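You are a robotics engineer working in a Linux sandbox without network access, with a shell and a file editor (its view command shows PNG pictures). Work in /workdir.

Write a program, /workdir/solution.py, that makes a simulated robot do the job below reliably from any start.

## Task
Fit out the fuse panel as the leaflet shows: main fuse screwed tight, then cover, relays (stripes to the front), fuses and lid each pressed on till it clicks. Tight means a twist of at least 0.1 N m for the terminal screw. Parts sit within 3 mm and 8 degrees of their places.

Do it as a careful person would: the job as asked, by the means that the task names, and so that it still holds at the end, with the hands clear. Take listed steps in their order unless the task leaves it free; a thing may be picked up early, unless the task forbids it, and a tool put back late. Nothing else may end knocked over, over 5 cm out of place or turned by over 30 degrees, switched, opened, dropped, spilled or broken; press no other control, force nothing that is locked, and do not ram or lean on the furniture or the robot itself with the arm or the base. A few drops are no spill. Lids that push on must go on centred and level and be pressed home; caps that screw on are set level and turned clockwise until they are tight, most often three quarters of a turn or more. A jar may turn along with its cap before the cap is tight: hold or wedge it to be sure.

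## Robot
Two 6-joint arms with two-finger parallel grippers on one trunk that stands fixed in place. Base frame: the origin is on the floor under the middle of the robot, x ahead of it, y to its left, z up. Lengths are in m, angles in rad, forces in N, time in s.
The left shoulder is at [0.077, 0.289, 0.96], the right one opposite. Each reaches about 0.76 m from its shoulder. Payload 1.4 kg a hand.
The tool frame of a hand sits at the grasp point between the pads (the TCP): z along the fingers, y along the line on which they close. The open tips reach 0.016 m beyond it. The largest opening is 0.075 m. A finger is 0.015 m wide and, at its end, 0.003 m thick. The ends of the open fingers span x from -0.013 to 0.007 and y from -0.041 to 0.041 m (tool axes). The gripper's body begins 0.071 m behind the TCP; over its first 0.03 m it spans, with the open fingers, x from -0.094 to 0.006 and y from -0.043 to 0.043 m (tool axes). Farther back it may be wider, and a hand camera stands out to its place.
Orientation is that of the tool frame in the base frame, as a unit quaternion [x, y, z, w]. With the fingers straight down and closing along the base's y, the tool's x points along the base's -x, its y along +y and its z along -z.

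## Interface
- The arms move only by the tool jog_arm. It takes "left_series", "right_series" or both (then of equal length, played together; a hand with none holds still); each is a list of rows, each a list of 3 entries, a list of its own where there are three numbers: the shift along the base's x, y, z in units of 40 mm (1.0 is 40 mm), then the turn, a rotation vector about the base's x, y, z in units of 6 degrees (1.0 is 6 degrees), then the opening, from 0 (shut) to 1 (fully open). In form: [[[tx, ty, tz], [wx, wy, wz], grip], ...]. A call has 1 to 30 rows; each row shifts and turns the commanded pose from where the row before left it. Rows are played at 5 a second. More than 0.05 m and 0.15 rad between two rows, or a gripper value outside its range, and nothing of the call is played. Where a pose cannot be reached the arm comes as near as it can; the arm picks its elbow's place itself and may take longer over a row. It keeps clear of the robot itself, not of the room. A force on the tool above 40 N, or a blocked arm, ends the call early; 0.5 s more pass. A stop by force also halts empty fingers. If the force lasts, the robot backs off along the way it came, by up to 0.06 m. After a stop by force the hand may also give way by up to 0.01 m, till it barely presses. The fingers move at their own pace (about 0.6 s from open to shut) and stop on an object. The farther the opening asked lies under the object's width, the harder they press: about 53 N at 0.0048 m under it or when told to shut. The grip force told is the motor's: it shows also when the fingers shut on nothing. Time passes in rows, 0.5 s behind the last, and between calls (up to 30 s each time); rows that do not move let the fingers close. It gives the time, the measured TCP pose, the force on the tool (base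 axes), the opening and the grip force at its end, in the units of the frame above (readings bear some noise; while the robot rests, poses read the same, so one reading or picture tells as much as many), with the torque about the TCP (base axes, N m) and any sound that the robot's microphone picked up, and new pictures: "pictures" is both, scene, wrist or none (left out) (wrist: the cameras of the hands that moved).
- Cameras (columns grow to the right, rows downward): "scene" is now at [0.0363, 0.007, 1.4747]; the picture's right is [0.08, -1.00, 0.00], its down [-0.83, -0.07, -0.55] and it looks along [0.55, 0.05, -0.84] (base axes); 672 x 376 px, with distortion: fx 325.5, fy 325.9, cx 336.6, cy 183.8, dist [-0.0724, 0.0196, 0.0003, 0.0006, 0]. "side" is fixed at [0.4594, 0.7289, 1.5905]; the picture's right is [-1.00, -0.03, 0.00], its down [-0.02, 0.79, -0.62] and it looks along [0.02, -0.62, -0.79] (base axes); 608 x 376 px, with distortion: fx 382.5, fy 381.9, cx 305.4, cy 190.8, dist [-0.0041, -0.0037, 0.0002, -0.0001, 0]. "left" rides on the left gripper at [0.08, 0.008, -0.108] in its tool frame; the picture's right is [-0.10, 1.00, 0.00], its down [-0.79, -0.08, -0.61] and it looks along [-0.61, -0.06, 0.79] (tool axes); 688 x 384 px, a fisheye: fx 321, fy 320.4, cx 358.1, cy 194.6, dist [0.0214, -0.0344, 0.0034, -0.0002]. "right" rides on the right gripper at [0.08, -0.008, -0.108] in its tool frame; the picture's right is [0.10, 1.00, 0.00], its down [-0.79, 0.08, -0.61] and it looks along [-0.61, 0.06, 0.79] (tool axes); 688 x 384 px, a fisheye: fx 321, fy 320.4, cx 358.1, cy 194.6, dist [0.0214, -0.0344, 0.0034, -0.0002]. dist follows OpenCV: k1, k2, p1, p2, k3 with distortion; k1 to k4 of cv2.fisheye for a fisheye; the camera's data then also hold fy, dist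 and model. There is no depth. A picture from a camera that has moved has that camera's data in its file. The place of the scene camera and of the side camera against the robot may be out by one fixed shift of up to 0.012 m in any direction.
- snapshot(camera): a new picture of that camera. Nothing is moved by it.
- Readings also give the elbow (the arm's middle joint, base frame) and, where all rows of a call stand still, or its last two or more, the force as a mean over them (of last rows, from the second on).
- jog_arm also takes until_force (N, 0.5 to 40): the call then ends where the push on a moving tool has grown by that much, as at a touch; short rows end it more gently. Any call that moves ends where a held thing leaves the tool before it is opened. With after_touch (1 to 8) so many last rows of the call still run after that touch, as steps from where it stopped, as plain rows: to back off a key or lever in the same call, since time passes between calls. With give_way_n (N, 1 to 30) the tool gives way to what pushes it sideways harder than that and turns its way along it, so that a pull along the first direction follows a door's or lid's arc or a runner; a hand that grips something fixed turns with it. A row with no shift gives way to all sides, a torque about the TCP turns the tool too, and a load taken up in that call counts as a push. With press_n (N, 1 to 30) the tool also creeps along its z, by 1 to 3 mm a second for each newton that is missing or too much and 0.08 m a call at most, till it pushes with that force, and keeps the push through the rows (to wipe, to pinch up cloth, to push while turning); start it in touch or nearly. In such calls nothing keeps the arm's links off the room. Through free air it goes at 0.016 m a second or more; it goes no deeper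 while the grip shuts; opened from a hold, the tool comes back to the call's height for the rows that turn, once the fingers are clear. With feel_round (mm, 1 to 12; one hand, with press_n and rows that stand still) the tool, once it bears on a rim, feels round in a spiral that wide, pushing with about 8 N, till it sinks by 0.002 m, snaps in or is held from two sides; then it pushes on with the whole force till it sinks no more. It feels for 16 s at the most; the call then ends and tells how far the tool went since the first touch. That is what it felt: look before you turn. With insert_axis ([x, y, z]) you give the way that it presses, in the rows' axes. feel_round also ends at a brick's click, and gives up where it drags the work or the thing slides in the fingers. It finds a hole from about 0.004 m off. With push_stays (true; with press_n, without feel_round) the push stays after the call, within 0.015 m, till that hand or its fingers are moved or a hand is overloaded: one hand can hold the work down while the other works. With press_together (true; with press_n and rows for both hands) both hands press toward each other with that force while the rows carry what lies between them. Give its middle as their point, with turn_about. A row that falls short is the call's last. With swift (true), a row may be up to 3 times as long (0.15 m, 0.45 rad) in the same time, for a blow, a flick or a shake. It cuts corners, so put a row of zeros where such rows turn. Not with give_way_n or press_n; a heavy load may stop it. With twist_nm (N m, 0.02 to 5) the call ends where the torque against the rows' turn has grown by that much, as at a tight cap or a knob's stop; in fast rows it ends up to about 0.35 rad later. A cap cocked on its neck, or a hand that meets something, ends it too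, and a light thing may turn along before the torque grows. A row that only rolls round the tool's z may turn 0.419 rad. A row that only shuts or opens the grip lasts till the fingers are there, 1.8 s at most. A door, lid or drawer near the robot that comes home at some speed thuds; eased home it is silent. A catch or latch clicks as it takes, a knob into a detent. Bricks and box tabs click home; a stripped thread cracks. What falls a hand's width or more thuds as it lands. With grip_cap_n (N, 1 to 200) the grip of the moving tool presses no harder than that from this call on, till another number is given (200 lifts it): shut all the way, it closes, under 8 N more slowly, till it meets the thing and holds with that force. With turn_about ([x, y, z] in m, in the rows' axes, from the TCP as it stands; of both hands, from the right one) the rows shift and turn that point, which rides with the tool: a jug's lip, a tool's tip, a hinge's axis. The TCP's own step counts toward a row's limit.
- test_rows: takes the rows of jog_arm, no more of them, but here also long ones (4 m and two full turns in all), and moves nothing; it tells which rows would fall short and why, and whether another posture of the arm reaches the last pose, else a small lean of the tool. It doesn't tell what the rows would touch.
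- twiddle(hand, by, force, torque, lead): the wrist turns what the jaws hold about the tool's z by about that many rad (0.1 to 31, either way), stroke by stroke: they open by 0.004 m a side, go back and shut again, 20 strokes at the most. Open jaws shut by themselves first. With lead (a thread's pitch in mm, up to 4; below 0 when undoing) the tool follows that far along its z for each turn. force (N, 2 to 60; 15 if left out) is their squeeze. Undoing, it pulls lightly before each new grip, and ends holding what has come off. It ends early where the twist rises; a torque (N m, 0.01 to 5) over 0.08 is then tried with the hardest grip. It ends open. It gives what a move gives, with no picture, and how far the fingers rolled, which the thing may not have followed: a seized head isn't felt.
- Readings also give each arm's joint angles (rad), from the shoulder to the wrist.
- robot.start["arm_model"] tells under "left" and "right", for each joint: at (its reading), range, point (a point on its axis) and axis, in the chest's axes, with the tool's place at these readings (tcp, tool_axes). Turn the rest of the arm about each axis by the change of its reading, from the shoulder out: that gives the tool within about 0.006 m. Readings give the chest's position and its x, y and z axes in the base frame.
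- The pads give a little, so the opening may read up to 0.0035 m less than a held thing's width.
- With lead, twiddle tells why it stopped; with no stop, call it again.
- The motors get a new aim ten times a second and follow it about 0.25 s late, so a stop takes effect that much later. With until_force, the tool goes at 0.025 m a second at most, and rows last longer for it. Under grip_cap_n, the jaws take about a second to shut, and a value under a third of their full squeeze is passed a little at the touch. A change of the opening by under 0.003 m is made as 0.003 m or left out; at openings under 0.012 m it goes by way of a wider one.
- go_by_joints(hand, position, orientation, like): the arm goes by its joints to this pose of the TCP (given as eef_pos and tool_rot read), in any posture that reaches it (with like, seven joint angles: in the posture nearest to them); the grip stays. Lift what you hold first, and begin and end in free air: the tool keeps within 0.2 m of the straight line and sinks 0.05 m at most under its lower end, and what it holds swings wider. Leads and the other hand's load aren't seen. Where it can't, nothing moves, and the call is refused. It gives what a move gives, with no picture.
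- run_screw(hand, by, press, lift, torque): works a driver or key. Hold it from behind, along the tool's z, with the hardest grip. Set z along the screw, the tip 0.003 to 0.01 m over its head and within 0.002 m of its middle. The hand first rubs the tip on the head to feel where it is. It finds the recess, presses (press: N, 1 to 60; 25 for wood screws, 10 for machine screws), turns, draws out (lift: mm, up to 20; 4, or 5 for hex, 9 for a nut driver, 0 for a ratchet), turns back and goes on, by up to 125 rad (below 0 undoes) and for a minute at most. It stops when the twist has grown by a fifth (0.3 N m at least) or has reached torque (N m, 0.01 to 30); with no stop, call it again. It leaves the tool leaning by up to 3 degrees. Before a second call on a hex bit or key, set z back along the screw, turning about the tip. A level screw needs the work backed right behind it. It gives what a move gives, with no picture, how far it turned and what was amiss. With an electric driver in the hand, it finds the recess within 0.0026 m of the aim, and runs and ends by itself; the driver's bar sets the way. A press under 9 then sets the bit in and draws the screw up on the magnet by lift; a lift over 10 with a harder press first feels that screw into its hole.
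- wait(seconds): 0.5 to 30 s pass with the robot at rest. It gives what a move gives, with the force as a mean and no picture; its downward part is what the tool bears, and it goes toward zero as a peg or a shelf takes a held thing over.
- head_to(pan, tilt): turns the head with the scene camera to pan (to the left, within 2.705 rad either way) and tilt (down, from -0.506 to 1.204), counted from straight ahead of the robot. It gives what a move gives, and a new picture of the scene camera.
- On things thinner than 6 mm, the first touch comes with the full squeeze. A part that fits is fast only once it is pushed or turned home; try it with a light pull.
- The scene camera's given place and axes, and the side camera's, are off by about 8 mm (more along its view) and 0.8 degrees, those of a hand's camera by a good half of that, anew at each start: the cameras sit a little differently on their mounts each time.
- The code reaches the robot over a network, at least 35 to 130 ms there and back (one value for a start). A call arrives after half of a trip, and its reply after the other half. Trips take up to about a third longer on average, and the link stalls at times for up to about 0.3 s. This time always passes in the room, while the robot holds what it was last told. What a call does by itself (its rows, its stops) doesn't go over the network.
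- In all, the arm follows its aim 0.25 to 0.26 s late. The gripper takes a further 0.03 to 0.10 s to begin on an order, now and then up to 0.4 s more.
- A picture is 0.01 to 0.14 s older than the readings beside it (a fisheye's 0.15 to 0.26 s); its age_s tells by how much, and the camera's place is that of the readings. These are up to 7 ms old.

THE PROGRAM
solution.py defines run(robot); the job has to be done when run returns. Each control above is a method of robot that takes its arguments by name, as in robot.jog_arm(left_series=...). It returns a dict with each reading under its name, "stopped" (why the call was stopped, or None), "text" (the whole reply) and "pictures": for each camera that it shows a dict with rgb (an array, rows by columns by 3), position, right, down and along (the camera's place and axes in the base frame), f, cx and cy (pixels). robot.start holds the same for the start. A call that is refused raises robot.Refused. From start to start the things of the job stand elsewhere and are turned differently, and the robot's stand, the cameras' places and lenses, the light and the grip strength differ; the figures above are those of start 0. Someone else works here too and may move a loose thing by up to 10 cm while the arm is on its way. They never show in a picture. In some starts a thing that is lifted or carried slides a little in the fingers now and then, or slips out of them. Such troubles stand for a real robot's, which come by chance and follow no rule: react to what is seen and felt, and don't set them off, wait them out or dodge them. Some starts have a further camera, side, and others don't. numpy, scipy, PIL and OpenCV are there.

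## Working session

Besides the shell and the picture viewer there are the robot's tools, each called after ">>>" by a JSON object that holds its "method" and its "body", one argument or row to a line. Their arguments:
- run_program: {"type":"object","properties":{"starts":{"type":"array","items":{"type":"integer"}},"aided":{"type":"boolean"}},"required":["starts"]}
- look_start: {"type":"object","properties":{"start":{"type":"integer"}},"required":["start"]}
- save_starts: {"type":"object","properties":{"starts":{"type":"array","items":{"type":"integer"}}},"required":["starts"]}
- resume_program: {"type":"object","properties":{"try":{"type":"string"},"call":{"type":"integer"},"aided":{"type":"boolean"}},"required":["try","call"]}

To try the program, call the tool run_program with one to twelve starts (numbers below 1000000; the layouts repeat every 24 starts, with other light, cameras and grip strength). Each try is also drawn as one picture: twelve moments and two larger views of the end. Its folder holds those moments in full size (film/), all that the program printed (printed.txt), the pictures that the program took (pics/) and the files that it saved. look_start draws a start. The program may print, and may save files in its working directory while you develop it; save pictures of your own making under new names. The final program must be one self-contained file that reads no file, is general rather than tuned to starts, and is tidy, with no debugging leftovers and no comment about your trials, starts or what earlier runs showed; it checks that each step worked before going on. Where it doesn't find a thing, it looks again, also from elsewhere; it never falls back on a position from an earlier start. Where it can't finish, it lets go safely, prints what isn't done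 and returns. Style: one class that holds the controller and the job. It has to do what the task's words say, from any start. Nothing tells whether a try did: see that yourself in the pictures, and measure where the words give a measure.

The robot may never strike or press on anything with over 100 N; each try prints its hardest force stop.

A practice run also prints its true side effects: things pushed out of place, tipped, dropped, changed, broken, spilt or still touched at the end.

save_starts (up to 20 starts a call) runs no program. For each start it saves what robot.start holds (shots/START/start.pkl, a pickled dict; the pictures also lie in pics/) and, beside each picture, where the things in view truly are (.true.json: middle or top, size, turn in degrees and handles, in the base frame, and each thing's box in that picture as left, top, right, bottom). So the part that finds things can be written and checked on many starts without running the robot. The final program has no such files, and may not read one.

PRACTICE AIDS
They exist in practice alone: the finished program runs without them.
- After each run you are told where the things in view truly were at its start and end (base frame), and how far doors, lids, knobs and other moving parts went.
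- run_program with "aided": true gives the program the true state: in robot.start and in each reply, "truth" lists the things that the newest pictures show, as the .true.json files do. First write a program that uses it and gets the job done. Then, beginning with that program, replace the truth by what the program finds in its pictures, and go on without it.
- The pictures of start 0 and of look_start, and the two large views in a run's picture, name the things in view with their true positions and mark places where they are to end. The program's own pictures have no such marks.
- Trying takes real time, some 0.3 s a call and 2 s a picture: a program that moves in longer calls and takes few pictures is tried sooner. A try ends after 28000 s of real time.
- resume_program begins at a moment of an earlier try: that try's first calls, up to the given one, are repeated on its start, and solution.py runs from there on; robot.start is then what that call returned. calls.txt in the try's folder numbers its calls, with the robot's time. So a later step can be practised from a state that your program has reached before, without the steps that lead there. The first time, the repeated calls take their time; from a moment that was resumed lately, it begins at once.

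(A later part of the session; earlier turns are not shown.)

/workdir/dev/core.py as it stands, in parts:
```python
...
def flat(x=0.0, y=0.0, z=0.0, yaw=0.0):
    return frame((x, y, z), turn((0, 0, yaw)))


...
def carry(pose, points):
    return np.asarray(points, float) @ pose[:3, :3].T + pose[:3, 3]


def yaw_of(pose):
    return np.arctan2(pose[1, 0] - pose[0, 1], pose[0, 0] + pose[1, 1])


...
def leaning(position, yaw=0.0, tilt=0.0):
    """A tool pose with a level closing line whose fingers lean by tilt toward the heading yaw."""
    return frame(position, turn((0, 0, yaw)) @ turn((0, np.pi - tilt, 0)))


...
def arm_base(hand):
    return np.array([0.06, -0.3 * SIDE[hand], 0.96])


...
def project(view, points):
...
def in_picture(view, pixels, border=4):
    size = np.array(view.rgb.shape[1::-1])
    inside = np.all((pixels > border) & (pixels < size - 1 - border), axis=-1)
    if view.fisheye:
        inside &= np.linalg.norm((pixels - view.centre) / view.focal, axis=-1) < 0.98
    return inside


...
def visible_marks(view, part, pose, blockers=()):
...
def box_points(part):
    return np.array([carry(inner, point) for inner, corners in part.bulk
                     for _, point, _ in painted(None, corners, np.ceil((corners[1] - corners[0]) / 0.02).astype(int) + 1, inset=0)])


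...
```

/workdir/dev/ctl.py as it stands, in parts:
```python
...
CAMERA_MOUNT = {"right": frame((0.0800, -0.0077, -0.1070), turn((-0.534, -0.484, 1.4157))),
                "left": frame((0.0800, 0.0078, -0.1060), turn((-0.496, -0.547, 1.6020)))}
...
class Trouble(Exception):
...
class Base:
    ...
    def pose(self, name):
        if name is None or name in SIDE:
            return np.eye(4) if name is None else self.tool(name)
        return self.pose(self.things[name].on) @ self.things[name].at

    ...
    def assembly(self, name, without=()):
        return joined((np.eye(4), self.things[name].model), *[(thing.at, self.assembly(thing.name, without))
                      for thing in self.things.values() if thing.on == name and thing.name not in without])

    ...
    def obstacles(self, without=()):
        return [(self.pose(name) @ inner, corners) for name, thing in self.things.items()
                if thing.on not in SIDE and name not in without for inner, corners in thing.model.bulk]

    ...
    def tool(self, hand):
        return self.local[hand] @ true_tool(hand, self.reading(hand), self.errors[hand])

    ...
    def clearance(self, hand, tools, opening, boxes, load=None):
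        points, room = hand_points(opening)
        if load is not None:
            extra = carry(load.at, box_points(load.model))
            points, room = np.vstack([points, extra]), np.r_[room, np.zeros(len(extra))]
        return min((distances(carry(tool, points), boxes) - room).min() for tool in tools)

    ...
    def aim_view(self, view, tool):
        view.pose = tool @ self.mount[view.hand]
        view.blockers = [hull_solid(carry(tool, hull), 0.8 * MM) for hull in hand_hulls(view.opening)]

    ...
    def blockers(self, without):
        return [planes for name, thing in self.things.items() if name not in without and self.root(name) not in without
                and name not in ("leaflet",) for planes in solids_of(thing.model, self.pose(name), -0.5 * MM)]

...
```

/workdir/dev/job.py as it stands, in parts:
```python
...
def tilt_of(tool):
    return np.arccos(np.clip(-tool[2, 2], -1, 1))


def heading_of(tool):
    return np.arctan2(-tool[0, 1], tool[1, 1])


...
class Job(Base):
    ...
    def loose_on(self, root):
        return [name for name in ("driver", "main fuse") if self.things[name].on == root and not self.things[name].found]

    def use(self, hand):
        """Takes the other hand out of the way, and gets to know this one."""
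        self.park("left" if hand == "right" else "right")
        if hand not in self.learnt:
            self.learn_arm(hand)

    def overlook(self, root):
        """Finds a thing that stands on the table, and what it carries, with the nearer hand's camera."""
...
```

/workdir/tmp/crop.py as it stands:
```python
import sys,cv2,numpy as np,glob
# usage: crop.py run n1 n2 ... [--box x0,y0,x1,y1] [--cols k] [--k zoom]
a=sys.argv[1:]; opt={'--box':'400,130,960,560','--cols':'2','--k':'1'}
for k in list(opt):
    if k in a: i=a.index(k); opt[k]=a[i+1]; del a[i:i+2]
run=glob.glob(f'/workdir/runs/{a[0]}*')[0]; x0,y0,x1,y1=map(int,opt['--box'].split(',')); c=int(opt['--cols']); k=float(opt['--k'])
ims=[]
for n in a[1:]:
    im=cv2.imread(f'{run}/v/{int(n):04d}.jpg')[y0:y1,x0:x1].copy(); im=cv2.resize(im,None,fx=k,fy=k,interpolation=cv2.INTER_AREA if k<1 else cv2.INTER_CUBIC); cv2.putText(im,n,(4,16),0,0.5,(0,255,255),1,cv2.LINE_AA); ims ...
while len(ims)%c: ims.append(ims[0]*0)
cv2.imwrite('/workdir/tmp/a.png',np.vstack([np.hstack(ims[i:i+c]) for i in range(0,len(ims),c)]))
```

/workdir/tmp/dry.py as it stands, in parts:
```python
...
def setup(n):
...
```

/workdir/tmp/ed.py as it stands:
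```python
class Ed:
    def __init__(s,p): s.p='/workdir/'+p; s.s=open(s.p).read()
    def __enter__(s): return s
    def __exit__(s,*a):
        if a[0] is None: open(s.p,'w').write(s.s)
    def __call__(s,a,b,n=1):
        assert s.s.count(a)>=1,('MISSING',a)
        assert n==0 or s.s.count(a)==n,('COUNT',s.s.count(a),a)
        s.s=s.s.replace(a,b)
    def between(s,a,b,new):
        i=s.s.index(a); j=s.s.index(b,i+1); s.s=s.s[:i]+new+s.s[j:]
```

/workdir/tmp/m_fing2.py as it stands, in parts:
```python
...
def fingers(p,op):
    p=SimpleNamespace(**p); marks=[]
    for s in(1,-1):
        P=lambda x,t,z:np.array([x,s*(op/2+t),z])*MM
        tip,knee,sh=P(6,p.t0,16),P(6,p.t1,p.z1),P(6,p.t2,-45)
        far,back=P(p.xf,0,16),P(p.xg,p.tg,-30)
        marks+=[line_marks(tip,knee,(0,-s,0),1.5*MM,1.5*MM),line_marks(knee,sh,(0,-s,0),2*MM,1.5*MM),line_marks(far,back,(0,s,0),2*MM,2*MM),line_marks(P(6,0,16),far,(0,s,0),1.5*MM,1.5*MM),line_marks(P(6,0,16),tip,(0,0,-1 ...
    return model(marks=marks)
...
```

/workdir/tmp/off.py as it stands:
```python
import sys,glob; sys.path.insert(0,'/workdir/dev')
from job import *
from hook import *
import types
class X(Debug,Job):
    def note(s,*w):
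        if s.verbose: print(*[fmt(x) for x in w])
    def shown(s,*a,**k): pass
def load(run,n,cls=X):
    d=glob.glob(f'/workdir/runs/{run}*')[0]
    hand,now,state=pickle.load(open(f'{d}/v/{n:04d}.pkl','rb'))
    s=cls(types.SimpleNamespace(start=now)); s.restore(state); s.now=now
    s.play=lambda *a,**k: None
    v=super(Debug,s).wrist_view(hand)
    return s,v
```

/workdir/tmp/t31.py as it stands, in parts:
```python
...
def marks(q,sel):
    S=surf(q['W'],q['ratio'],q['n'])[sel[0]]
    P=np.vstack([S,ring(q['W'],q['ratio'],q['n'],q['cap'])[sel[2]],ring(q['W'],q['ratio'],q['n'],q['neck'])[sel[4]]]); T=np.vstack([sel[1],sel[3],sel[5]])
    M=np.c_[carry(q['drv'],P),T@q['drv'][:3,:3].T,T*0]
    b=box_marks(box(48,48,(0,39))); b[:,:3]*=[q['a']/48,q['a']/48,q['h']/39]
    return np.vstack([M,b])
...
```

View /workdir/tmp/a.png

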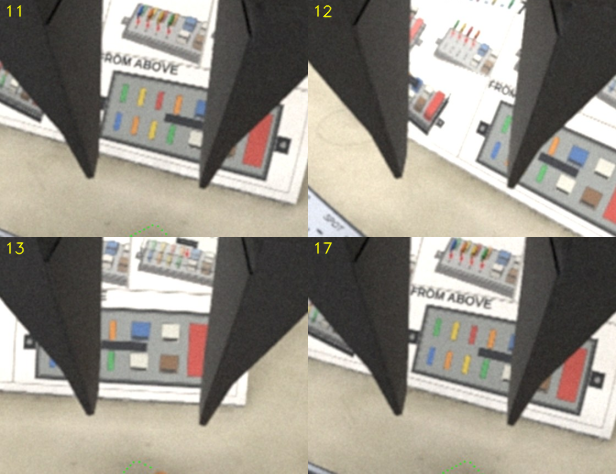

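```bash
cd /workdir && cat dev/core.py
```

```text
import contextlib
import itertools
from functools import partial
from types import SimpleNamespace

import cv2
import numpy as np
from scipy.optimize import linear_sum_assignment
from scipy.spatial import ConvexHull
from scipy.spatial.transform import Rotation

MM = 1e-3
DEG = np.pi / 180
TABLE = 0.740
SIDE = {"right": 1, "left": -1}


# ---------------------------------------------------------------- rigid motions
def turn(vector):
    return cv2.Rodrigues(np.asarray(vector, float))[0]


def frame(position=(0, 0, 0), rotation=None):
    pose = np.eye(4)
    pose[:3, 3] = position
    if rotation is not None:
        pose[:3, :3] = rotation
    return pose


def flat(x=0.0, y=0.0, z=0.0, yaw=0.0):
    return frame((x, y, z), turn((0, 0, yaw)))


def inverse(pose):
    return frame(-pose[:3, :3].T @ pose[:3, 3], pose[:3, :3].T)


def carry(pose, points):
    return np.asarray(points, float) @ pose[:3, :3].T + pose[:3, 3]


def yaw_of(pose):
    return np.arctan2(pose[1, 0] - pose[0, 1], pose[0, 0] + pose[1, 1])


def wrap(angle, period=2 * np.pi):
    return (angle + period / 2) % period - period / 2


def nudged(pose, step):
    """The pose shifted by step[:3] and turned about its own origin by step[3:], in base axes."""
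    return frame(pose[:3, 3] + step[:3], turn(step[3:]) @ pose[:3, :3])


def gap(start, end):
    """The step that nudges start into end."""
    rotation = Rotation.from_matrix(end[:3, :3] @ start[:3, :3].T).as_rotvec()
    return np.r_[end[:3, 3] - start[:3, 3], rotation]


def lever(origin, point):
    """Turns a nudge about origin into the same motion as a nudge about point."""
    matrix = np.eye(6)
    matrix[:3, 3:] = np.cross(np.eye(3), point - origin).T
    return matrix


def spread(shift, angle, axes=np.eye(3)):
    """The covariance of a nudge, from its sizes in mm and degrees along the given axes."""
    both = np.kron(np.eye(2), axes)
    return both @ np.diag(np.r_[np.ones(3) * shift * MM, np.ones(3) * angle * DEG] ** 2) @ both.T


def raised(pose, height):
    return flat(z=height) @ pose


def leaning(position, yaw=0.0, tilt=0.0):
    """A tool pose with a level closing line whose fingers lean by tilt toward the heading yaw."""
    return frame(position, turn((0, 0, yaw)) @ turn((0, np.pi - tilt, 0)))


# ---------------------------------------------------------------- the arm
UPPER_ARM, FOREARM, FOREARM_BEND, LEAST_BEND, WRIST = 0.264, 0.25224, 0.2402, 0.27, 0.0739
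SHOULDER_OUT, TCP_IN_WRIST = 0.02, np.array([0.0442, 0.0, 0.1664])
JOINT_LOW = np.array([-2.5, -1.5, 0.42, -1.45, 0.1, -2.0])
JOINT_HIGH = np.array([2.9, 2.0, 3.0, 1.45, 3.04, 2.0])
STIFFNESS = np.array([300.0, 330.0, 300.0, 22.0, 18.0, 18.0])


def arm_base(hand):
    return np.array([0.06, -0.3 * SIDE[hand], 0.96])


def arm_chain(hand, q):
    """The tool pose, and a point and the axis of each of the six joints."""
    side = SIDE[hand]
    swing = turn((0, 0, side * q[0]))
    pitches = np.array([q[1], q[1] + q[2] - FOREARM_BEND, q[1] + q[2] + q[3]])
    links = np.c_[np.sin(pitches), np.zeros(3), np.cos(pitches)] * [[UPPER_ARM], [FOREARM], [WRIST]]
    points = np.cumsum(np.vstack([(0, 0, 0), (SHOULDER_OUT, 0, 0), links, (0, 0, 0)]), axis=0)
    points = points @ swing.T + arm_base(hand)
    wrist = swing @ turn((0, pitches[2], 0))
    tool = wrist @ turn((side * (q[4] - np.pi / 2), 0, 0)) @ turn((0, 0, side * q[5]))
    axes = np.array([(0, 0, side), *[swing[:, 1]] * 3, side * wrist[:, 0], side * tool[:, 2]])
    return frame(points[5] + tool @ TCP_IN_WRIST, tool), points, axes


def arm_joints(hand, pose):
    """The joint angles for a tool pose. Beyond the arm's reach the elbow's angle falls under its limit."""
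    side = SIDE[hand]
    wrist = pose[:3, 3] - pose[:3, :3] @ TCP_IN_WRIST - arm_base(hand)
    swing = np.arctan2(wrist[1], wrist[0])
    tool = turn((0, 0, -swing)) @ pose[:3, :3]
    pitch = np.arctan2(tool[0, 2], tool[2, 2]) % (2 * np.pi)
    out = np.hypot(wrist[0], wrist[1]) - SHOULDER_OUT - WRIST * np.sin(pitch)
    up = wrist[2] - WRIST * np.cos(pitch)
    cosine = (out ** 2 + up ** 2 - UPPER_ARM ** 2 - FOREARM ** 2) / (2 * UPPER_ARM * FOREARM)
    bend = np.arccos(np.clip(cosine, -1, 1)) - max(cosine - 1, 0)
    shoulder = np.arctan2(out, up) - np.arctan2(FOREARM * np.sin(bend), UPPER_ARM + FOREARM * np.cos(bend))
    elbow = bend + FOREARM_BEND
    return np.array([side * swing, shoulder, elbow, pitch - shoulder - elbow,
                     np.pi / 2 - side * np.arcsin(np.clip(tool[1, 2], -1, 1)),
                     side * np.arctan2(tool[1, 0], tool[1, 1])])


def joint_margin(hand, pose):
    """How far, in rad, the joint that is nearest to its limit is from it; each 5 mm of reach to spare count as 0.1 rad."""
    q = arm_joints(hand, pose)
    bend = q[2] - FOREARM_BEND
    spare = UPPER_ARM * FOREARM / (UPPER_ARM + FOREARM) * (np.cos(LEAST_BEND) - np.cos(max(bend, 0)) + min(bend, 0))
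    return min((q - JOINT_LOW).min(), (JOINT_HIGH - q).min(), 20 * spare)


def pushing(hand, read, point, force):
    """The aim at which the soft arm, held at the pose read, pushes on point (in the tool's axes) with force."""
    q = arm_joints(hand, read)
    pose, points, axes = arm_chain(hand, q)
    torques = (axes * np.cross(carry(pose, point) - points, force)).sum(1)
    return arm_chain(hand, q + torques / STIFFNESS)[0] @ inverse(pose) @ read


def gravity_torques(pose, points, axes):
    centres = np.array([(points[1] + points[2]) / 2, (points[2] + points[3]) / 2, (points[3] + points[4]) / 2,
                        points[4], points[5] + 0.07 * pose[:3, 2]])
    masses = np.triu(np.tile([1.4, 1.0, 0.45, 0.4, 0.7], (6, 1)), -1)
    levers = masses @ centres - masses.sum(1)[:, None] * points
    return 9.81 * (levers[:, 0] * axes[:, 1] - levers[:, 1] * axes[:, 0])


# What may be amiss between an arm's readings and its true pose: the shift and turn of its foot,
# the zero of each joint, and the sag of each joint per N m.
ARM_DOUBT = np.r_[[15 * MM] * 3, 0.3 * DEG, 0.3 * DEG, 1.0 * DEG,
                  np.array([1.0, 1.0, 1.0, 2.5, 2.0, 1.5]) * DEG, 1e-6, 0.001, 0.002, 0.008, 0.02, 1e-6]
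ARM_GUESS = np.r_[np.zeros(12), 0, 0.0005, 0.0005, 0.008, 0.02, 0]


def true_tool(hand, read, errors):
    q = arm_joints(hand, read)
    pose, points, axes = arm_chain(hand, q)
    bent = arm_chain(hand, q + errors[6:12] + errors[12:18] * gravity_torques(pose, points, axes))[0]
    foot = frame(arm_base(hand))
    return nudged(foot, errors[:6]) @ inverse(foot) @ bent @ inverse(pose) @ read


# ---------------------------------------------------------------- cameras
def make_view(picture):
    axes = np.array([picture["right"], picture["down"], picture["along"]], float).T
    left, _, right = np.linalg.svd(axes)
    return SimpleNamespace(rgb=picture["rgb"].astype(np.float32), pose=frame(picture["position"], left @ right),
                           focal=np.array([picture["f"], picture["fy"]]), dist=np.array(picture["dist"], float),
                           centre=np.array([picture["cx"], picture["cy"]]), fisheye=picture["model"] == "fisheye",
                           blockers=[])


def project(view, points):
    local = (points - view.pose[:3, 3]) @ view.pose[:3, :3]
    k = view.dist
    radius = np.hypot(local[..., 0], local[..., 1]) + 1e-12
    if view.fisheye:
        angle = np.minimum(np.arctan2(radius, local[..., 2]), 1.5)
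        square = angle ** 2
        scale = angle * (1 + square * (k[0] + square * (k[1] + square * (k[2] + square * k[3])))) / radius
    else:
        tangent = np.minimum(radius / np.maximum(local[..., 2], 1e-6), 2.0)
        square = tangent ** 2
        scale = tangent * (1 + square * (k[0] + square * (k[1] + square * k[4]))) / radius
    return local[..., :2] * scale[..., None] * view.focal + view.centre


def in_picture(view, pixels, border=4):
    size = np.array(view.rgb.shape[1::-1])
    inside = np.all((pixels > border) & (pixels < size - 1 - border), axis=-1)
    if view.fisheye:
        inside &= np.linalg.norm((pixels - view.centre) / view.focal, axis=-1) < 0.98
    return inside


def sample(image, pixels):
    pixels = pixels.astype(np.float32)
    return cv2.remap(image, pixels[..., 0], pixels[..., 1], cv2.INTER_LINEAR, borderMode=cv2.BORDER_REPLICATE)


# ---------------------------------------------------------------- models made of boxes
def box(x, y, z):
    """Corner to corner, from ranges in mm; a single number is a width about zero."""
    return np.array([(-v / 2, v / 2) if np.isscalar(v) else v for v in (x, y, z)], float).T * MM


def solid(pose, corners):
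    """A box as the planes [normal, offset] that bound it."""
    normals = np.vstack([-pose[:3, :3].T, pose[:3, :3].T])
    return np.c_[normals, np.r_[-corners[0], corners[1]] + normals @ pose[:3, 3]]


def hidden(eye, points, solids, slack=0.6 * MM):
    """Which points lie behind one of the convex solids, seen from eye."""
    rays = points - eye
    end = 1 - slack / np.linalg.norm(rays, axis=1)
    covered = np.zeros(len(points), bool)
    for planes in solids:
        speed = rays @ planes[:, :3].T
        when = (planes[:, 3] - planes[:, :3] @ eye) / np.where(np.abs(speed) < 1e-12, 1e-12, speed)
        enter = np.where(speed < 0, when, 0).max(1)
        leave = np.where(speed >= 0, when, np.inf).min(1)
        covered |= (enter < leave) & (enter < end)
    return covered


def line_marks(start, end, inward=(0, 0, 0), step=2 * MM, trim=0.8 * MM):
    """Rows of [point, tangent, direction to the darker side or zeros] along an edge."""
    length = np.linalg.norm(end - start)
    tangent = (end - start) / length
    count = int(np.clip((length - 2 * trim) / step, 1, 24))
    along = trim + (np.arange(count) + 0.5) / count * (length - 2 * trim)
    return np.c_[start + along[:, None] * tangent, np.tile(np.r_[tangent, inward], (count, 1))]


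def box_marks(corners, foot=True):
    marks = []
    for axis in range(3):
        for first in (0, 1):
            for second in (0, 1):
                start = corners[0].copy()
                start[(axis + 1) % 3] = corners[first, (axis + 1) % 3]
                start[(axis + 2) % 3] = corners[second, (axis + 2) % 3]
                end = start.copy()
                end[axis] = corners[1, axis]
                if foot or end[2] > corners[0, 2]:
                    marks.append(line_marks(start, end))
    return np.vstack(marks)


def patch_marks(corners, dark=1):
    """The rim of a level rectangle that is darker (or, with -1, lighter) than what is round it."""
    (x0, y0, _), (x1, y1, z) = corners
    rim = np.array([(x0, y0, z), (x1, y0, z), (x1, y1, z), (x0, y1, z)])
    inward = dark * np.array([(0, 1, 0), (-1, 0, 0), (0, -1, 0), (1, 0, 0)])
    return np.vstack([line_marks(rim[i], rim[(i + 1) % 4], inward[i], trim=0.5 * MM) for i in range(4)])


def ring_marks(x, y, z, radius, dark=1, count=12):
    angles = np.arange(count) * 2 * np.pi / count
    out = np.c_[np.cos(angles), np.sin(angles), np.zeros(count)]
    return np.c_[(np.array([x, y, z]) + radius * out) * MM, np.cross((0, 0, 1), out), -dark * out]


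def painted(colour, corners, counts=(4, 2, 2), weight=1.0, inset=1.2 * MM):
    """Spots (colour, point, weight) spread through a box."""
    inset = np.minimum(inset, (corners[1] - corners[0]) / 2)
    lines = [np.linspace(high, low, n) for low, high, n in zip(corners[0] + inset, corners[1] - inset, counts)]
    points = np.stack(np.meshgrid(*lines), axis=-1).reshape(-1, 3)
    return [(colour, point, weight / len(points)) for point in points]


ROUND = 90


def round_marks(profile, power):
    """Marks all over a body whose section is a rounded square; profile holds rows of height and width in mm."""
    heights = np.arange(profile[0][0], profile[-1][0], 1.5)
    angles = np.arange(ROUND) * 2 * np.pi / ROUND
    section = np.c_[np.cos(angles), np.sin(angles)]
    section /= np.linalg.norm(section, power, axis=1)[:, None]
    across = np.interp(heights, *np.transpose(profile))[:, None, None] / 2 * section
    points = np.dstack([across, np.repeat(heights[:, None], len(angles), 1)]) * MM
    up, around = np.gradient(points, axis=0), np.roll(points, -1, 1) - np.roll(points, 1, 1)
    return np.dstack([points, *(v / np.linalg.norm(v, axis=2)[..., None] for v in (up, np.cross(up, around), around))])


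def model(boxes=(), marks=(), plain=(), spots=(), shell=(), contour=np.zeros((0, 9))):
    """Boxes whose edges show, further marks, boxes that only hide things, spots of colour,
    boxes that only fill space, and marks that show only where they lie on the outline."""
    rows = [box_marks(corners) for corners in boxes] + list(marks)
    return SimpleNamespace(marks=np.vstack(rows + [np.zeros((0, 9))]), contour=contour, spots=list(spots),
                           boxes=[(np.eye(4), corners) for corners in (*boxes, *plain)],
                           bulk=[(np.eye(4), corners) for corners in (*boxes, *plain, *shell)])


def joined(*placed):
    """One model from (pose, model) pairs."""
    whole = model(spots=[(colour, carry(pose, point), weight) for pose, part in placed for colour, point, weight in part.spots])
    for pose, part in placed:
        for key in ("marks", "contour"):
            rows = (getattr(part, key).reshape(-1, 3) @ pose[:3, :3].T).reshape(-1, 9) + np.r_[pose[:3, 3], np.zeros(6)]
            setattr(whole, key, np.vstack([getattr(whole, key), rows]))
        for key in ("boxes", "bulk"):
            getattr(whole, key).extend((pose @ inner, corners) for inner, corners in getattr(part, key))
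    return whole


def solids_of(part, pose, shrink=0.0):
    return [solid(pose @ inner, corners + [[shrink], [-shrink]]) for inner, corners in part.boxes]


def visible_marks(view, part, pose, blockers=()):
    rings = part.contour.reshape(-1, ROUND, 9)
    facing = ((rings[..., :3] - carry(inverse(pose), view.pose[:3, 3])) * rings[..., 6:]).sum(2) > 0
    marks = np.vstack([part.marks, rings[facing != np.roll(facing, 1, 1)] * np.repeat([1, 1, 0], 3)])
    points = carry(pose, marks[:, :3])
    shown = in_picture(view, project(view, points))
    solids = solids_of(part, pose, 0.1 * MM) + list(view.blockers) + list(blockers)
    shown[shown] = ~hidden(view.pose[:3, 3], points[shown], solids)
    return marks[shown]


def edge_profiles(view, marks, pose, reach):
    """Across each mark: how plainly it should show, its normal in the picture, and how much like an edge each half pixel is."""
    points = carry(pose, marks[:, :3])
    pixels = project(view, points)
    along = project(view, points + 1e-4 * marks[:, 3:6] @ pose[:3, :3].T) - pixels
    along /= np.linalg.norm(along, axis=1)[:, None] + 1e-12
    normals = along[:, ::-1] * [1, -1]
    darker = ((project(view, points + MM * marks[:, 6:] @ pose[:3, :3].T) - pixels) * normals).sum(1)
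    offsets = np.arange(-2 * reach - 2, 2 * reach + 3) / 2
    line = pixels[:, None] + offsets[:, None] * normals[:, None]
    colours = sum(sample(view.rgb, line + shift * along[:, None]) for shift in (-1.2, 0, 1.2)) / 3
    change = (colours[:, 4:] - colours[:, :-4]) / (0.5 * (colours[:, 4:] + colours[:, :-4]).mean(2)[..., None] + 25)
    strength = np.where(darker[:, None] == 0, np.sqrt((change ** 2).mean(2)),
                        np.maximum(-np.sign(darker)[:, None] * change.mean(2), 0))
    return np.where(darker == 0, 1, np.minimum(darker ** 2, 1)), normals, offsets[2:-2], strength


def pixel_slopes(view, marks, pose, normals):
    """How each mark moves along its normal with each of the six components of a nudge."""
    points = carry(pose, marks[:, :3])
    pixels = project(view, points)
    slopes = np.stack([((project(view, points + 1e-5 * axis) - pixels) * normals).sum(1) / 1e-5
                       for axis in np.eye(3)], axis=1)
    return np.c_[slopes, np.cross(points - pose[:3, 3], slopes)]


NARROW, WIDE = (5, 4, 3, 2, 2), (12, 9, 6, 4, 3, 2, 2)


def fit_edges(view, part, prior, doubt, blockers=(), start=None, reaches=NARROW):
    """The pose near prior (doubt: its 6 x 6 covariance) at which the model's edges lie on the picture's."""
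    pose = prior if start is None else start
    stiffness = np.linalg.inv(doubt)
    result = SimpleNamespace(pose=pose, match=0.0, count=0, information=np.zeros((6, 6)))
    for reach in reaches:
        marks = visible_marks(view, part, pose, blockers)
        if len(marks) < 6:
            return result
        plain, normals, offsets, strength = edge_profiles(view, marks, pose, reach)
        peaks = (strength[:, 1:-1] >= strength[:, :-2]) & (strength[:, 1:-1] > strength[:, 2:])
        liking = peaks * np.sqrt(strength[:, 1:-1]) * np.exp(-0.5 * (offsets[1:-1] / (0.8 * reach)) ** 2)
        best, rows = liking.argmax(1) + 1, np.arange(len(marks))
        before, top, after = (strength[rows, best + k] for k in (-1, 0, 1))
        found = offsets[best] + 0.25 * (before - after) / np.minimum(before - 2 * top + after, -1e-9)
        trust = peaks.any(1) * np.clip((top - 0.03) / 0.12, 0, 1)
        slopes = pixel_slopes(view, marks, pose, normals)
        step, off_prior = np.zeros(6), gap(pose, prior)
        for width in (reach, reach / 2, reach / 4, reach / 4):
            weights = trust / (1 + ((found - slopes @ step) / width) ** 2) ** 2
            information = slopes.T @ (slopes * weights[:, None])
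            step = np.linalg.solve(information + stiffness, slopes.T @ (weights * found) + stiffness @ off_prior)
        pose = nudged(pose, step)
        agree = (trust > 0.15) & (np.abs(found - slopes @ step) < 0.8)
        result = SimpleNamespace(pose=pose, match=agree @ plain / (plain.sum() + 1e-9), count=int(agree.sum()), information=information)
    return result


def merit(fit):
    return fit.count * fit.match


# ---------------------------------------------------------------- finding things by colour
# Hue and its width in degrees, then the ranges of saturation and brightness, all against the table's colour.
COLOURS = {
    "red": (31, 13, 0.35, 9, 0.15, 9), "orange": (57, 11, 0.45, 9, 0.2, 9), "yellow": (80, 12, 0.25, 9, 0.2, 9),
    "green": (148, 35, 0.2, 9, 0.1, 9), "blue": (-102, 20, 0.25, 9, 0.15, 9), "purple": (-52, 28, 0.18, 9, 0.15, 9),
    "brown": (42, 20, 0.09, 0.7, 0.1, 0.85), "wood": (59, 22, 0.08, 0.42, 0.45, 9),
    "white": (-105, 60, 0.035, 0.22, 0.9, 9), "grey": (-105, 35, 0.07, 0.28, 0.75, 9),
    "slate": (-105, 45, 0.05, 0.3, 0.12, 0.72), "dark": (0, 1e4, -1, 0.45, 0.01, 0.66),
    "tint": (-120, 80, 0.008, 0.075, 0.6, 1.15), "table": (0, 1e4, -1, 0.04, 0.75, 1.35),
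}


def table_colour(view):
    grid = np.stack(np.meshgrid(np.arange(0.3, 0.9, 0.01), np.arange(-0.55, 0.55, 0.01), TABLE), axis=-1)[:, :, 0]
    pixels = project(view, grid)
    colours = sample(view.rgb, pixels)[in_picture(view, pixels)] + 1
    green, blue = colours[:, 1] / colours[:, 0], colours[:, 2] / colours[:, 0]
    beige = (colours[:, 0] > 70) & (green > 0.83) & (green < 1.06) & (blue / green > 0.72) & (blue / green < 0.93)
    return np.median(colours[beige], axis=0) if beige.sum() > 20 else np.array([165.0, 152.0, 127.0])


def likeness(view, colour, rgb=None):
    """How well, from 0 to 1, each pixel of the picture (or each of the given colours) has the named colour."""
    ratio = ((view.rgb if rgb is None else rgb) + 2) / table_colour(view).astype(np.float32)
    red, green, blue = np.moveaxis(ratio, -1, 0) / ratio.sum(-1)
    across, up = 1.5 * (red - green), 0.866 * (red + green - 2 * blue)
    hue, width, low, high, dim, bright = COLOURS[colour]
    strength, light = np.hypot(across, up), ratio.max(-1)
    inside = np.minimum.reduce([(strength - low) / (0.4 * abs(low)), (high - strength) / (0.4 * high),
                                (light - dim) / (0.3 * dim), (bright - light) / (0.3 * bright)])
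    return np.clip(inside + 0.5, 0, 1) * np.exp(-(wrap(np.arctan2(up, across) / DEG - hue, 360) / width) ** 4)


def search(view, part, around, span, yaws, cell):
    """The level pose within span of around at which the part's spots meet their colours best, and how well."""
    radius = int(max(np.hypot(*point[:2]) for _, point, _ in part.spots) / cell) + 1
    steps = (np.ones(2) * span / cell).astype(int)
    xs, ys = (around[k, 3] + cell * np.arange(-n - radius, n + radius + 1) for k, n in enumerate(steps))
    spots = [(colour, round(point[2] + around[2, 3], 3), point, weight) for colour, point, weight in part.spots]
    images = {colour: likeness(view, colour).astype(np.float32) for colour in {spot[0] for spot in spots}}
    maps = {}
    for height in {spot[1] for spot in spots}:
        grid = np.stack(np.meshgrid(xs, ys, height, indexing="ij"), axis=-1)[:, :, 0]
        pixels = project(view, grid)
        seen = in_picture(view, pixels) & (sample(view.shade, pixels) < 0.5)
        for colour in {spot[0] for spot in spots if spot[1] == height}:
            maps[colour, height] = np.where(seen, sample(images[colour], pixels), np.float32(0.3))
    best, pose = -1.0, around
    for yaw in yaws:
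        score, rotation = np.zeros(2 * steps + 1, np.float32), turn((0, 0, yaw))
        for colour, height, point, weight in spots:
            i, j = radius + np.round(rotation[:2] @ point / cell).astype(int)
            score += np.float32(weight) * maps[colour, height][i:i + score.shape[0], j:j + score.shape[1]]
        score = cv2.GaussianBlur(score, (0, 0), 0.8)
        if score.max() > best:
            i, j = np.unravel_index(score.argmax(), score.shape)
            best, pose = score.max(), flat(xs[radius + i], ys[radius + j], around[2, 3], yaw)
    return pose, best / sum(spot[3] for spot in spots)


# ---------------------------------------------------------------- the hand
FULL_OPENING = 75 * MM
FINGER_PROFILE = [(16, -6, 2.7), (-11, -33, 7.4), (-45, -67, 21.5), (-60, -82, 25.0)]  # z, far x, thickness


def finger_corners(opening, side, levels):
    return np.array([(x, side * (opening / MM / 2 + y), z) for z, far, thick in levels
                     for x in (6, far) for y in (0, thick)]) * MM


def finger_model(opening):
    """The outline of the fingers as the hand's camera sees it."""
    marks = []
    for side in (1, -1):
        tip, knee, shoulder, inner, heel, back = (
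            np.array([x, side * (opening / MM / 2 + y), z]) * MM for x, y, z in
            ((6, 2.64, 16), (6, 7.35, -10.95), (6, 21.5, -45), (6, 0, 16), (-6, 0, 16), (-46, 1.75, -30)))
        marks += [line_marks(tip, knee, (0, -side, 0), 1.5 * MM, 1.5 * MM),
                  line_marks(knee, shoulder, (0, -side, 0), trim=1.5 * MM),
                  line_marks(heel, back, (0, side, 0), trim=2 * MM),
                  line_marks(inner, heel, (0, side, 0), 1.5 * MM, 1.5 * MM),
                  line_marks(inner, tip, (0, 0, -1), 0.6 * MM, 0.5 * MM)]
    return model(marks=marks)


def hand_hulls(opening):
    """The corners of the convex pieces that make up the fingers and the gripper's body."""
    fingers = [finger_corners(opening, side, FINGER_PROFILE[k:k + 2]) for side in (1, -1) for k in range(3)]
    return fingers + [np.array([(x, y, z) for x in (-94, 10) for y in (-62, 62) for z in (-101, -57)]) * MM]


def hull_solid(points, grown=0.0):
    planes = np.unique(ConvexHull(points).equations.round(6), axis=0)
    return np.c_[planes[:, :3], grown - planes[:, 3]]


def hand_points(opening):
    """Points all over the fingers, the gripper, the wrist and the camera, and the room that each of them wants."""
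    points = []
    for z in (17.3, 15, 12, 9, 6, 2, -3, -11, -22, -34, -45, -60):
        far, thick = (np.interp(-z, [-row[0] for row in FINGER_PROFILE], [row[k] for row in FINGER_PROFILE]) for k in (1, 2))
        points += [(x, side * (opening / MM / 2 + y), z) for side in (1, -1) for x in np.linspace(far, 6, 6)
                   for y in (0, thick)]
    points += [(x, y, z) for x in np.linspace(-94, 10, 5) for y in np.linspace(-62, 62, 6) for z in (-60, -100)]
    points += [(-44 + 46 * np.cos(a), 46 * np.sin(a), z) for a in np.arange(8) * np.pi / 4 for z in (-135, -170, -205)]
    points += [(x, y, z) for x, z in ((102, -122), (94, -111), (86, -100), (68, -112), (88, -134)) for y in (-18, 0, 18)]
    points += [(x, 0, -120) for x in (20, 35, 50, 65)]
    points = np.array(points) * MM
    return points, np.clip((-points[:, 2] - 10 * MM) * 0.08, 0, 7 * MM)


def box_points(part):
    return np.array([carry(inner, point) for inner, corners in part.bulk
                     for _, point, _ in painted(None, corners, np.ceil((corners[1] - corners[0]) / 0.02).astype(int) + 1, inset=0)])


def distances(points, boxes):
    """How far each point is from the table and the nearest of the (pose, corners) boxes; below zero inside."""
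    poses, corners = (np.array(column) for column in zip(*boxes))
    local = np.einsum("bpi,bij->bpj", points - poses[:, None, :3, 3], poses[:, :3, :3])
    outside = np.maximum(corners[:, None, 0] - local, local - corners[:, None, 1])
    away = np.linalg.norm(np.maximum(outside, 0), axis=2) + np.minimum(outside.max(2), 0)
    return np.minimum(away.min(0), points[:, 2] - TABLE)


def straight(start, end, step=0.03, angle=0.12):
    change = gap(start, end)
    count = int(max(np.linalg.norm(change[:3]) / step, np.linalg.norm(change[3:]) / angle)) + 1
    return [nudged(start, change * k / count) for k in range(1, count + 1)]


def within_limits(hand, pose):
    return np.clip(arm_joints(hand, pose), JOINT_LOW + 0.03, JOINT_HIGH - 0.03)


def swept(hand, start, end):
    """The poses, a row apart, on the way along which all joints turn evenly."""
    first, last = within_limits(hand, start), within_limits(hand, end)
    for count in range(1, 200):
        poses = [arm_chain(hand, first + (last - first) * k / count)[0] for k in range(count + 1)]
        steps = np.array([gap(a, b) for a, b in zip(poses, poses[1:])])
        if np.linalg.norm(steps[:, :3], axis=1).max() < 0.036 and np.linalg.norm(steps[:, 3:], axis=1).max() < 0.125:
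            return poses[1:]
```

```bash
cd /workdir && python tmp/crop.py 052_start27 11 12 --cols 1 --k 0.8 --box 0,0,1376,768; cat > tmp/q.py <<'E'
from off import *
for n in (10,11,12,13):
    s,v=load('052',n); T=s.tool('right'); print(n,T[:3,3],tilt_of(T)/DEG,heading_of(T)/DEG,s.pose('tray')[:3,3],yaw_of(s.pose('tray'))/DEG, s.mount['right'][:3,3]*1e3, project(v,s.pose('tray')[:3,3]))
E
cd tmp && python q.py
```

```text
10 [ 0.51 -0.02  0.83] 44.95235642913507 19.712430271823774 [ 0.56 -0.19  0.74] -36.0 [ 72.31  -6.00 -99.27] [81.31 23.18]
11 [ 0.55 -0.19  0.87] 20.385658464097812 12.53504620022004 [ 0.56 -0.19  0.74] -36.0 [ 72.31  -6.00 -99.27] [362.10  46.02]
12 [ 0.55 -0.19  0.90] 19.872529046816478 32.86601577121754 [ 0.56 -0.19  0.74] -36.0 [ 72.31  -6.00 -99.27] [353.57  23.67]
13 [ 0.55 -0.19  0.86] 20.007131415150212 -6.963321321725341 [ 0.56 -0.19  0.74] -36.0 [ 72.31  -6.00 -99.27] [365.18  50.48]
```

View /workdir/tmp/a.png

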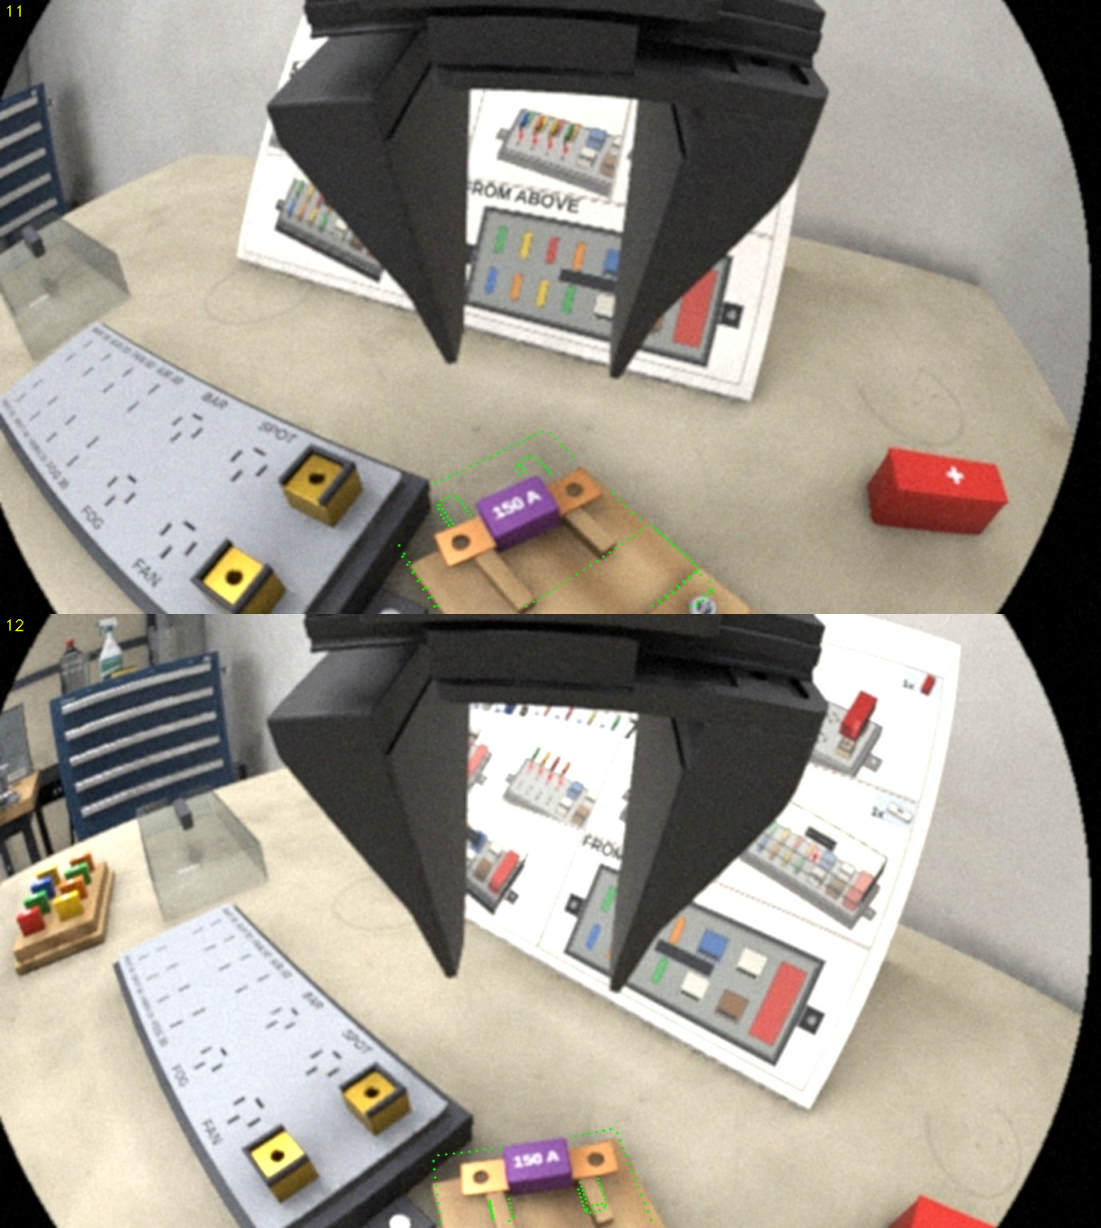

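```bash
cd /workdir && cat tmp/dry.py
```

```text
from off import *
import sys,time
L=pickle.load(open('layouts.pkl','rb'))
def mean_pose(T,word,z,dyaw=90,off=(0,0)):
    t=[t for t in T if word(t['name'])]
    return t
def setup(n):
    st=pickle.load(open(f'../shots/{n}/start.pkl','rb')); s=X(SimpleNamespace(start=st)); s.verbose=False
    s.errors={h:np.zeros(18) for h in SIDE}; s.learnt=set(SIDE)
    T=L[n]['truth']; at=L[n]['at']
    def one(name): return next((t for t in T if t['name']==name),None)
    fs=np.mean([t['centre'][:2] for t in T if t['name'].endswith(' fuse') and t['name']!='main fuse'],0)-at['fuse rack'][:2,3]
    rs=np.mean([t['centre'][:2] for t in T if t['name'].endswith('relay')],0)-at['relay rack'][:2,3]
    ms=np.array(one('main fuse')['centre'][:2])-at['tray'][:2,3]
    for k,a in at.items():
        o={'fuse rack':fs,'relay rack':rs,'lid':fs,'screwdriver':rs}.get(k,(fs+rs+ms)/3)
        s.things['stand' if k=='screwdriver' else k].at=flat(*o)@a
    miss=[]
    for name,key in (('cover','terminal cover'),('lid','fuse panel lid'),('stand','stubby screwdriver'),('tray','main fuse')):
        t=one(key)
        if t: s.things[name].at=flat(*t['centre'][:2],TABLE,wrap((t['yaw']+90+(16.7 if name=='stand' else 0))*DEG,np.pi))
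    if n==18: s.things['panel'].at=flat(0.51,0.02,PLATE); s.things['leaflet'].at=flat(0.73,0,TABLE); s.things['stand'].at=flat(0.45,-0.38,TABLE)
    if n==21: s.things['panel'].at=flat(0.465,-0.02,PLATE); s.things['leaflet'].at=flat(0.70,0,TABLE)
    if n in (15,21,23): s.things['lid'].at=flat(s.things['panel'].at[0,3]+0.09,s.things['panel'].at[1,3]+0.34,TABLE)
    if n in (14,15): s.things['leaflet'].at=flat(0.235)@s.things['panel'].at@flat(z=-0.03)
    for t in s.things.values(): t.found=True
    return s,miss
def topview(s,hands=(),k=0.55):
    im=np.full((int(700*k),int(1200*k),3),235,np.uint8)
    def px(P): P=np.atleast_2d(P); return np.round(np.c_[(0.6-P[:,1])*1000*k,(0.95-P[:,0])*1000*k]).astype(np.int32)
    for h in SIDE:
        for r in (0.5,0.6,0.7): cv2.circle(im,tuple(px(arm_base(h))[0].tolist()),int(r*1000*k),(200,200,200),1)
    for pose,c in s.obstacles():
        cv2.polylines(im,[cv2.convexHull(px(carry(pose,np.array(np.meshgrid(*c.T)).reshape(3,-1).T)))],True,(0,0,0),1)
    for T,o,col in hands:
        for p in px(carry(T,hand_points(o)[0])): cv2.circle(im,tuple(p.tolist()),1,col,-1)
    return im
if __name__=='__main__':
  for n in map(int,sys.argv[1:]) if len(sys.argv)>1 else range(24):
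    s,miss=setup(n); out=[]; t0=time.time()
    def fetch(name,seats):
        seats=[s.pose('panel')@x for x in seats]; p=s.plan(name,s.pose(name),seats); tag=''
        if not p:
            q=s.plan_stopover(name,seats)
            if q: s.attach(name,q.holder,q.seat); p=s.plan(name,s.pose(name),seats); tag=f'*[{q.tilt/DEG:.0f},{q.skew/DEG:.0f},m{q.margin:.2f},{q.seat[0,3]:.2f},{q.seat[1,3]:.2f}]'
        out.append(f'{name[0]}{tag}{p.hand[0].upper()}{p.tilt/DEG:.0f}'+(f'(m{mm:.2f})' if (mm:=min(p.margin,s.reachable(p.hand,p.seat@p.hold)))<0.16 else '') if p else f'!!{name}({len(list(s.grasps(name,s.pose(name))))})')
        s.attach(name,'panel',p.seat if p else seats[0]); s.things[name].fast=True
    s.click_in=fetch
    fetch("main fuse", [flat(0, -113 * MM, 14.3 * MM, yaw) for yaw in (0, np.pi)])
    for k,post in enumerate(POSTS): fetch(f'screw {k}',[raised(post, THREAD) @ flat(yaw=yaw * DEG) for yaw in range(0, 360, 15)])
    s.things['stand'].found=True
    s.pick=lambda name,p: setattr(s.things['driver'],'lost',True) or out.append(f'D{p.hand[0].upper()}{p.tilt/DEG:.0f}:'+'/'.join(f'{np.ptp(s.stroke_room(p.hand,inverse(p.grasp),post))/DEG:.0f}' for post in POSTS))
    try: s.fetch_driver()
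    except Trouble as e:
        if not s.things['driver'].lost: out.append('!!driver')
    for k,(label,f) in enumerate(s.steps()):
        if k>=7: f()
    print(n,' '.join(out),miss,f'{time.time()-t0:.0f}s',flush=True)
```

```bash
cd /workdir && cp -r dev tmp/dev_bak_1300 && cat > tmp/e1.py <<'E'
from ed import Ed
with Ed('/workdir/dev/job.py') as e:
    e('''        place = self.pose(root)[:3, 3] * (1, 1, 0) + (0, 0, TABLE + 0.125)
        hand = min(SIDE, key=lambda hand: np.linalg.norm(place - arm_base(hand)))
        self.use(hand)
        away = (place - arm_base(hand)) * (1, 1, 0)
        for swing, rise in ((0, 0), (20, 0.03), (-20, -0.005)):
            poses = (leaning(place + (0, 0, rise) - back * away, np.arctan2(away[1], away[0]) + swing * DEG, tilt * DEG)
                     for back in np.arange(0.03, 0.4, 0.04) for tilt in (10, 15, 20, 25, 30))
            self.travel''','''        points = box_points(self.things[root].model)
        middle = carry(self.pose(root), (points.min(0) + points.max(0)) / 2)
        hand = min(SIDE, key=lambda hand: np.linalg.norm(middle - arm_base(hand)))
        self.use(hand)
        away = middle - arm_base(hand)
        for swing, height in ((0, 0.125), (20, 0.155), (-20, 0.12)):
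            poses = (viewpoint(hand, middle, height, np.arctan2(away[1], away[0]) + swing * DEG, tilt * DEG, slant * DEG)
                     for slant in range(21, 45, 3) for tilt in (10, 15, 20, 25, 30))
            self.travel''')
    e('''def tilt_of(tool):''','''def viewpoint(hand, point, height, heading, tilt, slant):
    """The tool pose, so high over the table, from which the camera sees point at slant to the fingers."""
    tool = leaning((0, 0, TABLE + height), 0, tilt)
    eye = carry(tool, CAMERA_MOUNT[hand][:3, 3])
    return flat(*point[:2], 0, heading) @ flat(-eye[0] - (eye[2] - point[2]) * np.tan(tilt + slant)) @ tool


def tilt_of(tool):''')
E
cd tmp && python e1.py && cat > dry2.py <<'E'
from dry import *
s0,v0=load('052',11)
import copy
for n in range(24):
    s,miss=setup(n); out=[]
    for root in ('tray','stand','cover','relay rack','fuse rack','lid'):
        got=[]
        def travel(hand,goal,look=False): got.append((hand,goal)); raise Trouble('x')
        s.travel=travel; s.use=lambda h:None
        try: s.overlook(root)
        except Trouble: pass
        hand,goal=got[0]
        v=copy.copy(v0); v.hand=hand; v.opening=0.04; s.aim_view(v,goal)
        part=s.assembly(root,s.loose_on(root)); P=carry(s.pose(root),part.marks[:,:3])
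        inpic=in_picture(v,project(v,P)).mean()
        m=len(visible_marks(v,part,s.pose(root),s.blockers([root])))
        out.append(f'{root[:5]} t{tilt_of(goal)/DEG:.0f} {inpic:.2f} {m:3d} c{s.clearance(hand,[goal],0.075,s.obstacles())*1e3:.0f}')
    print(n,' | '.join(out))
E
python dry2.py
```

```text
Traceback (most recent call last):
  File "/workdir/tmp/e1.py", line 2, in <module>
    with Ed('/workdir/dev/job.py') as e:
         ~~^^^^^^^^^^^^^^^^^^^^^^^
  File "/workdir/tmp/ed.py", line 2, in __init__
    def __init__(s,p): s.p='/workdir/'+p; s.s=open(s.p).read()
                                              ~~~~^^^^^
FileNotFoundError: [Errno 2] No such file or directory: '/workdir//workdir/dev/job.py'
python3.13: can't open file '/workdir/tmp/dry2.py': [Errno 2] No such file or directory
```

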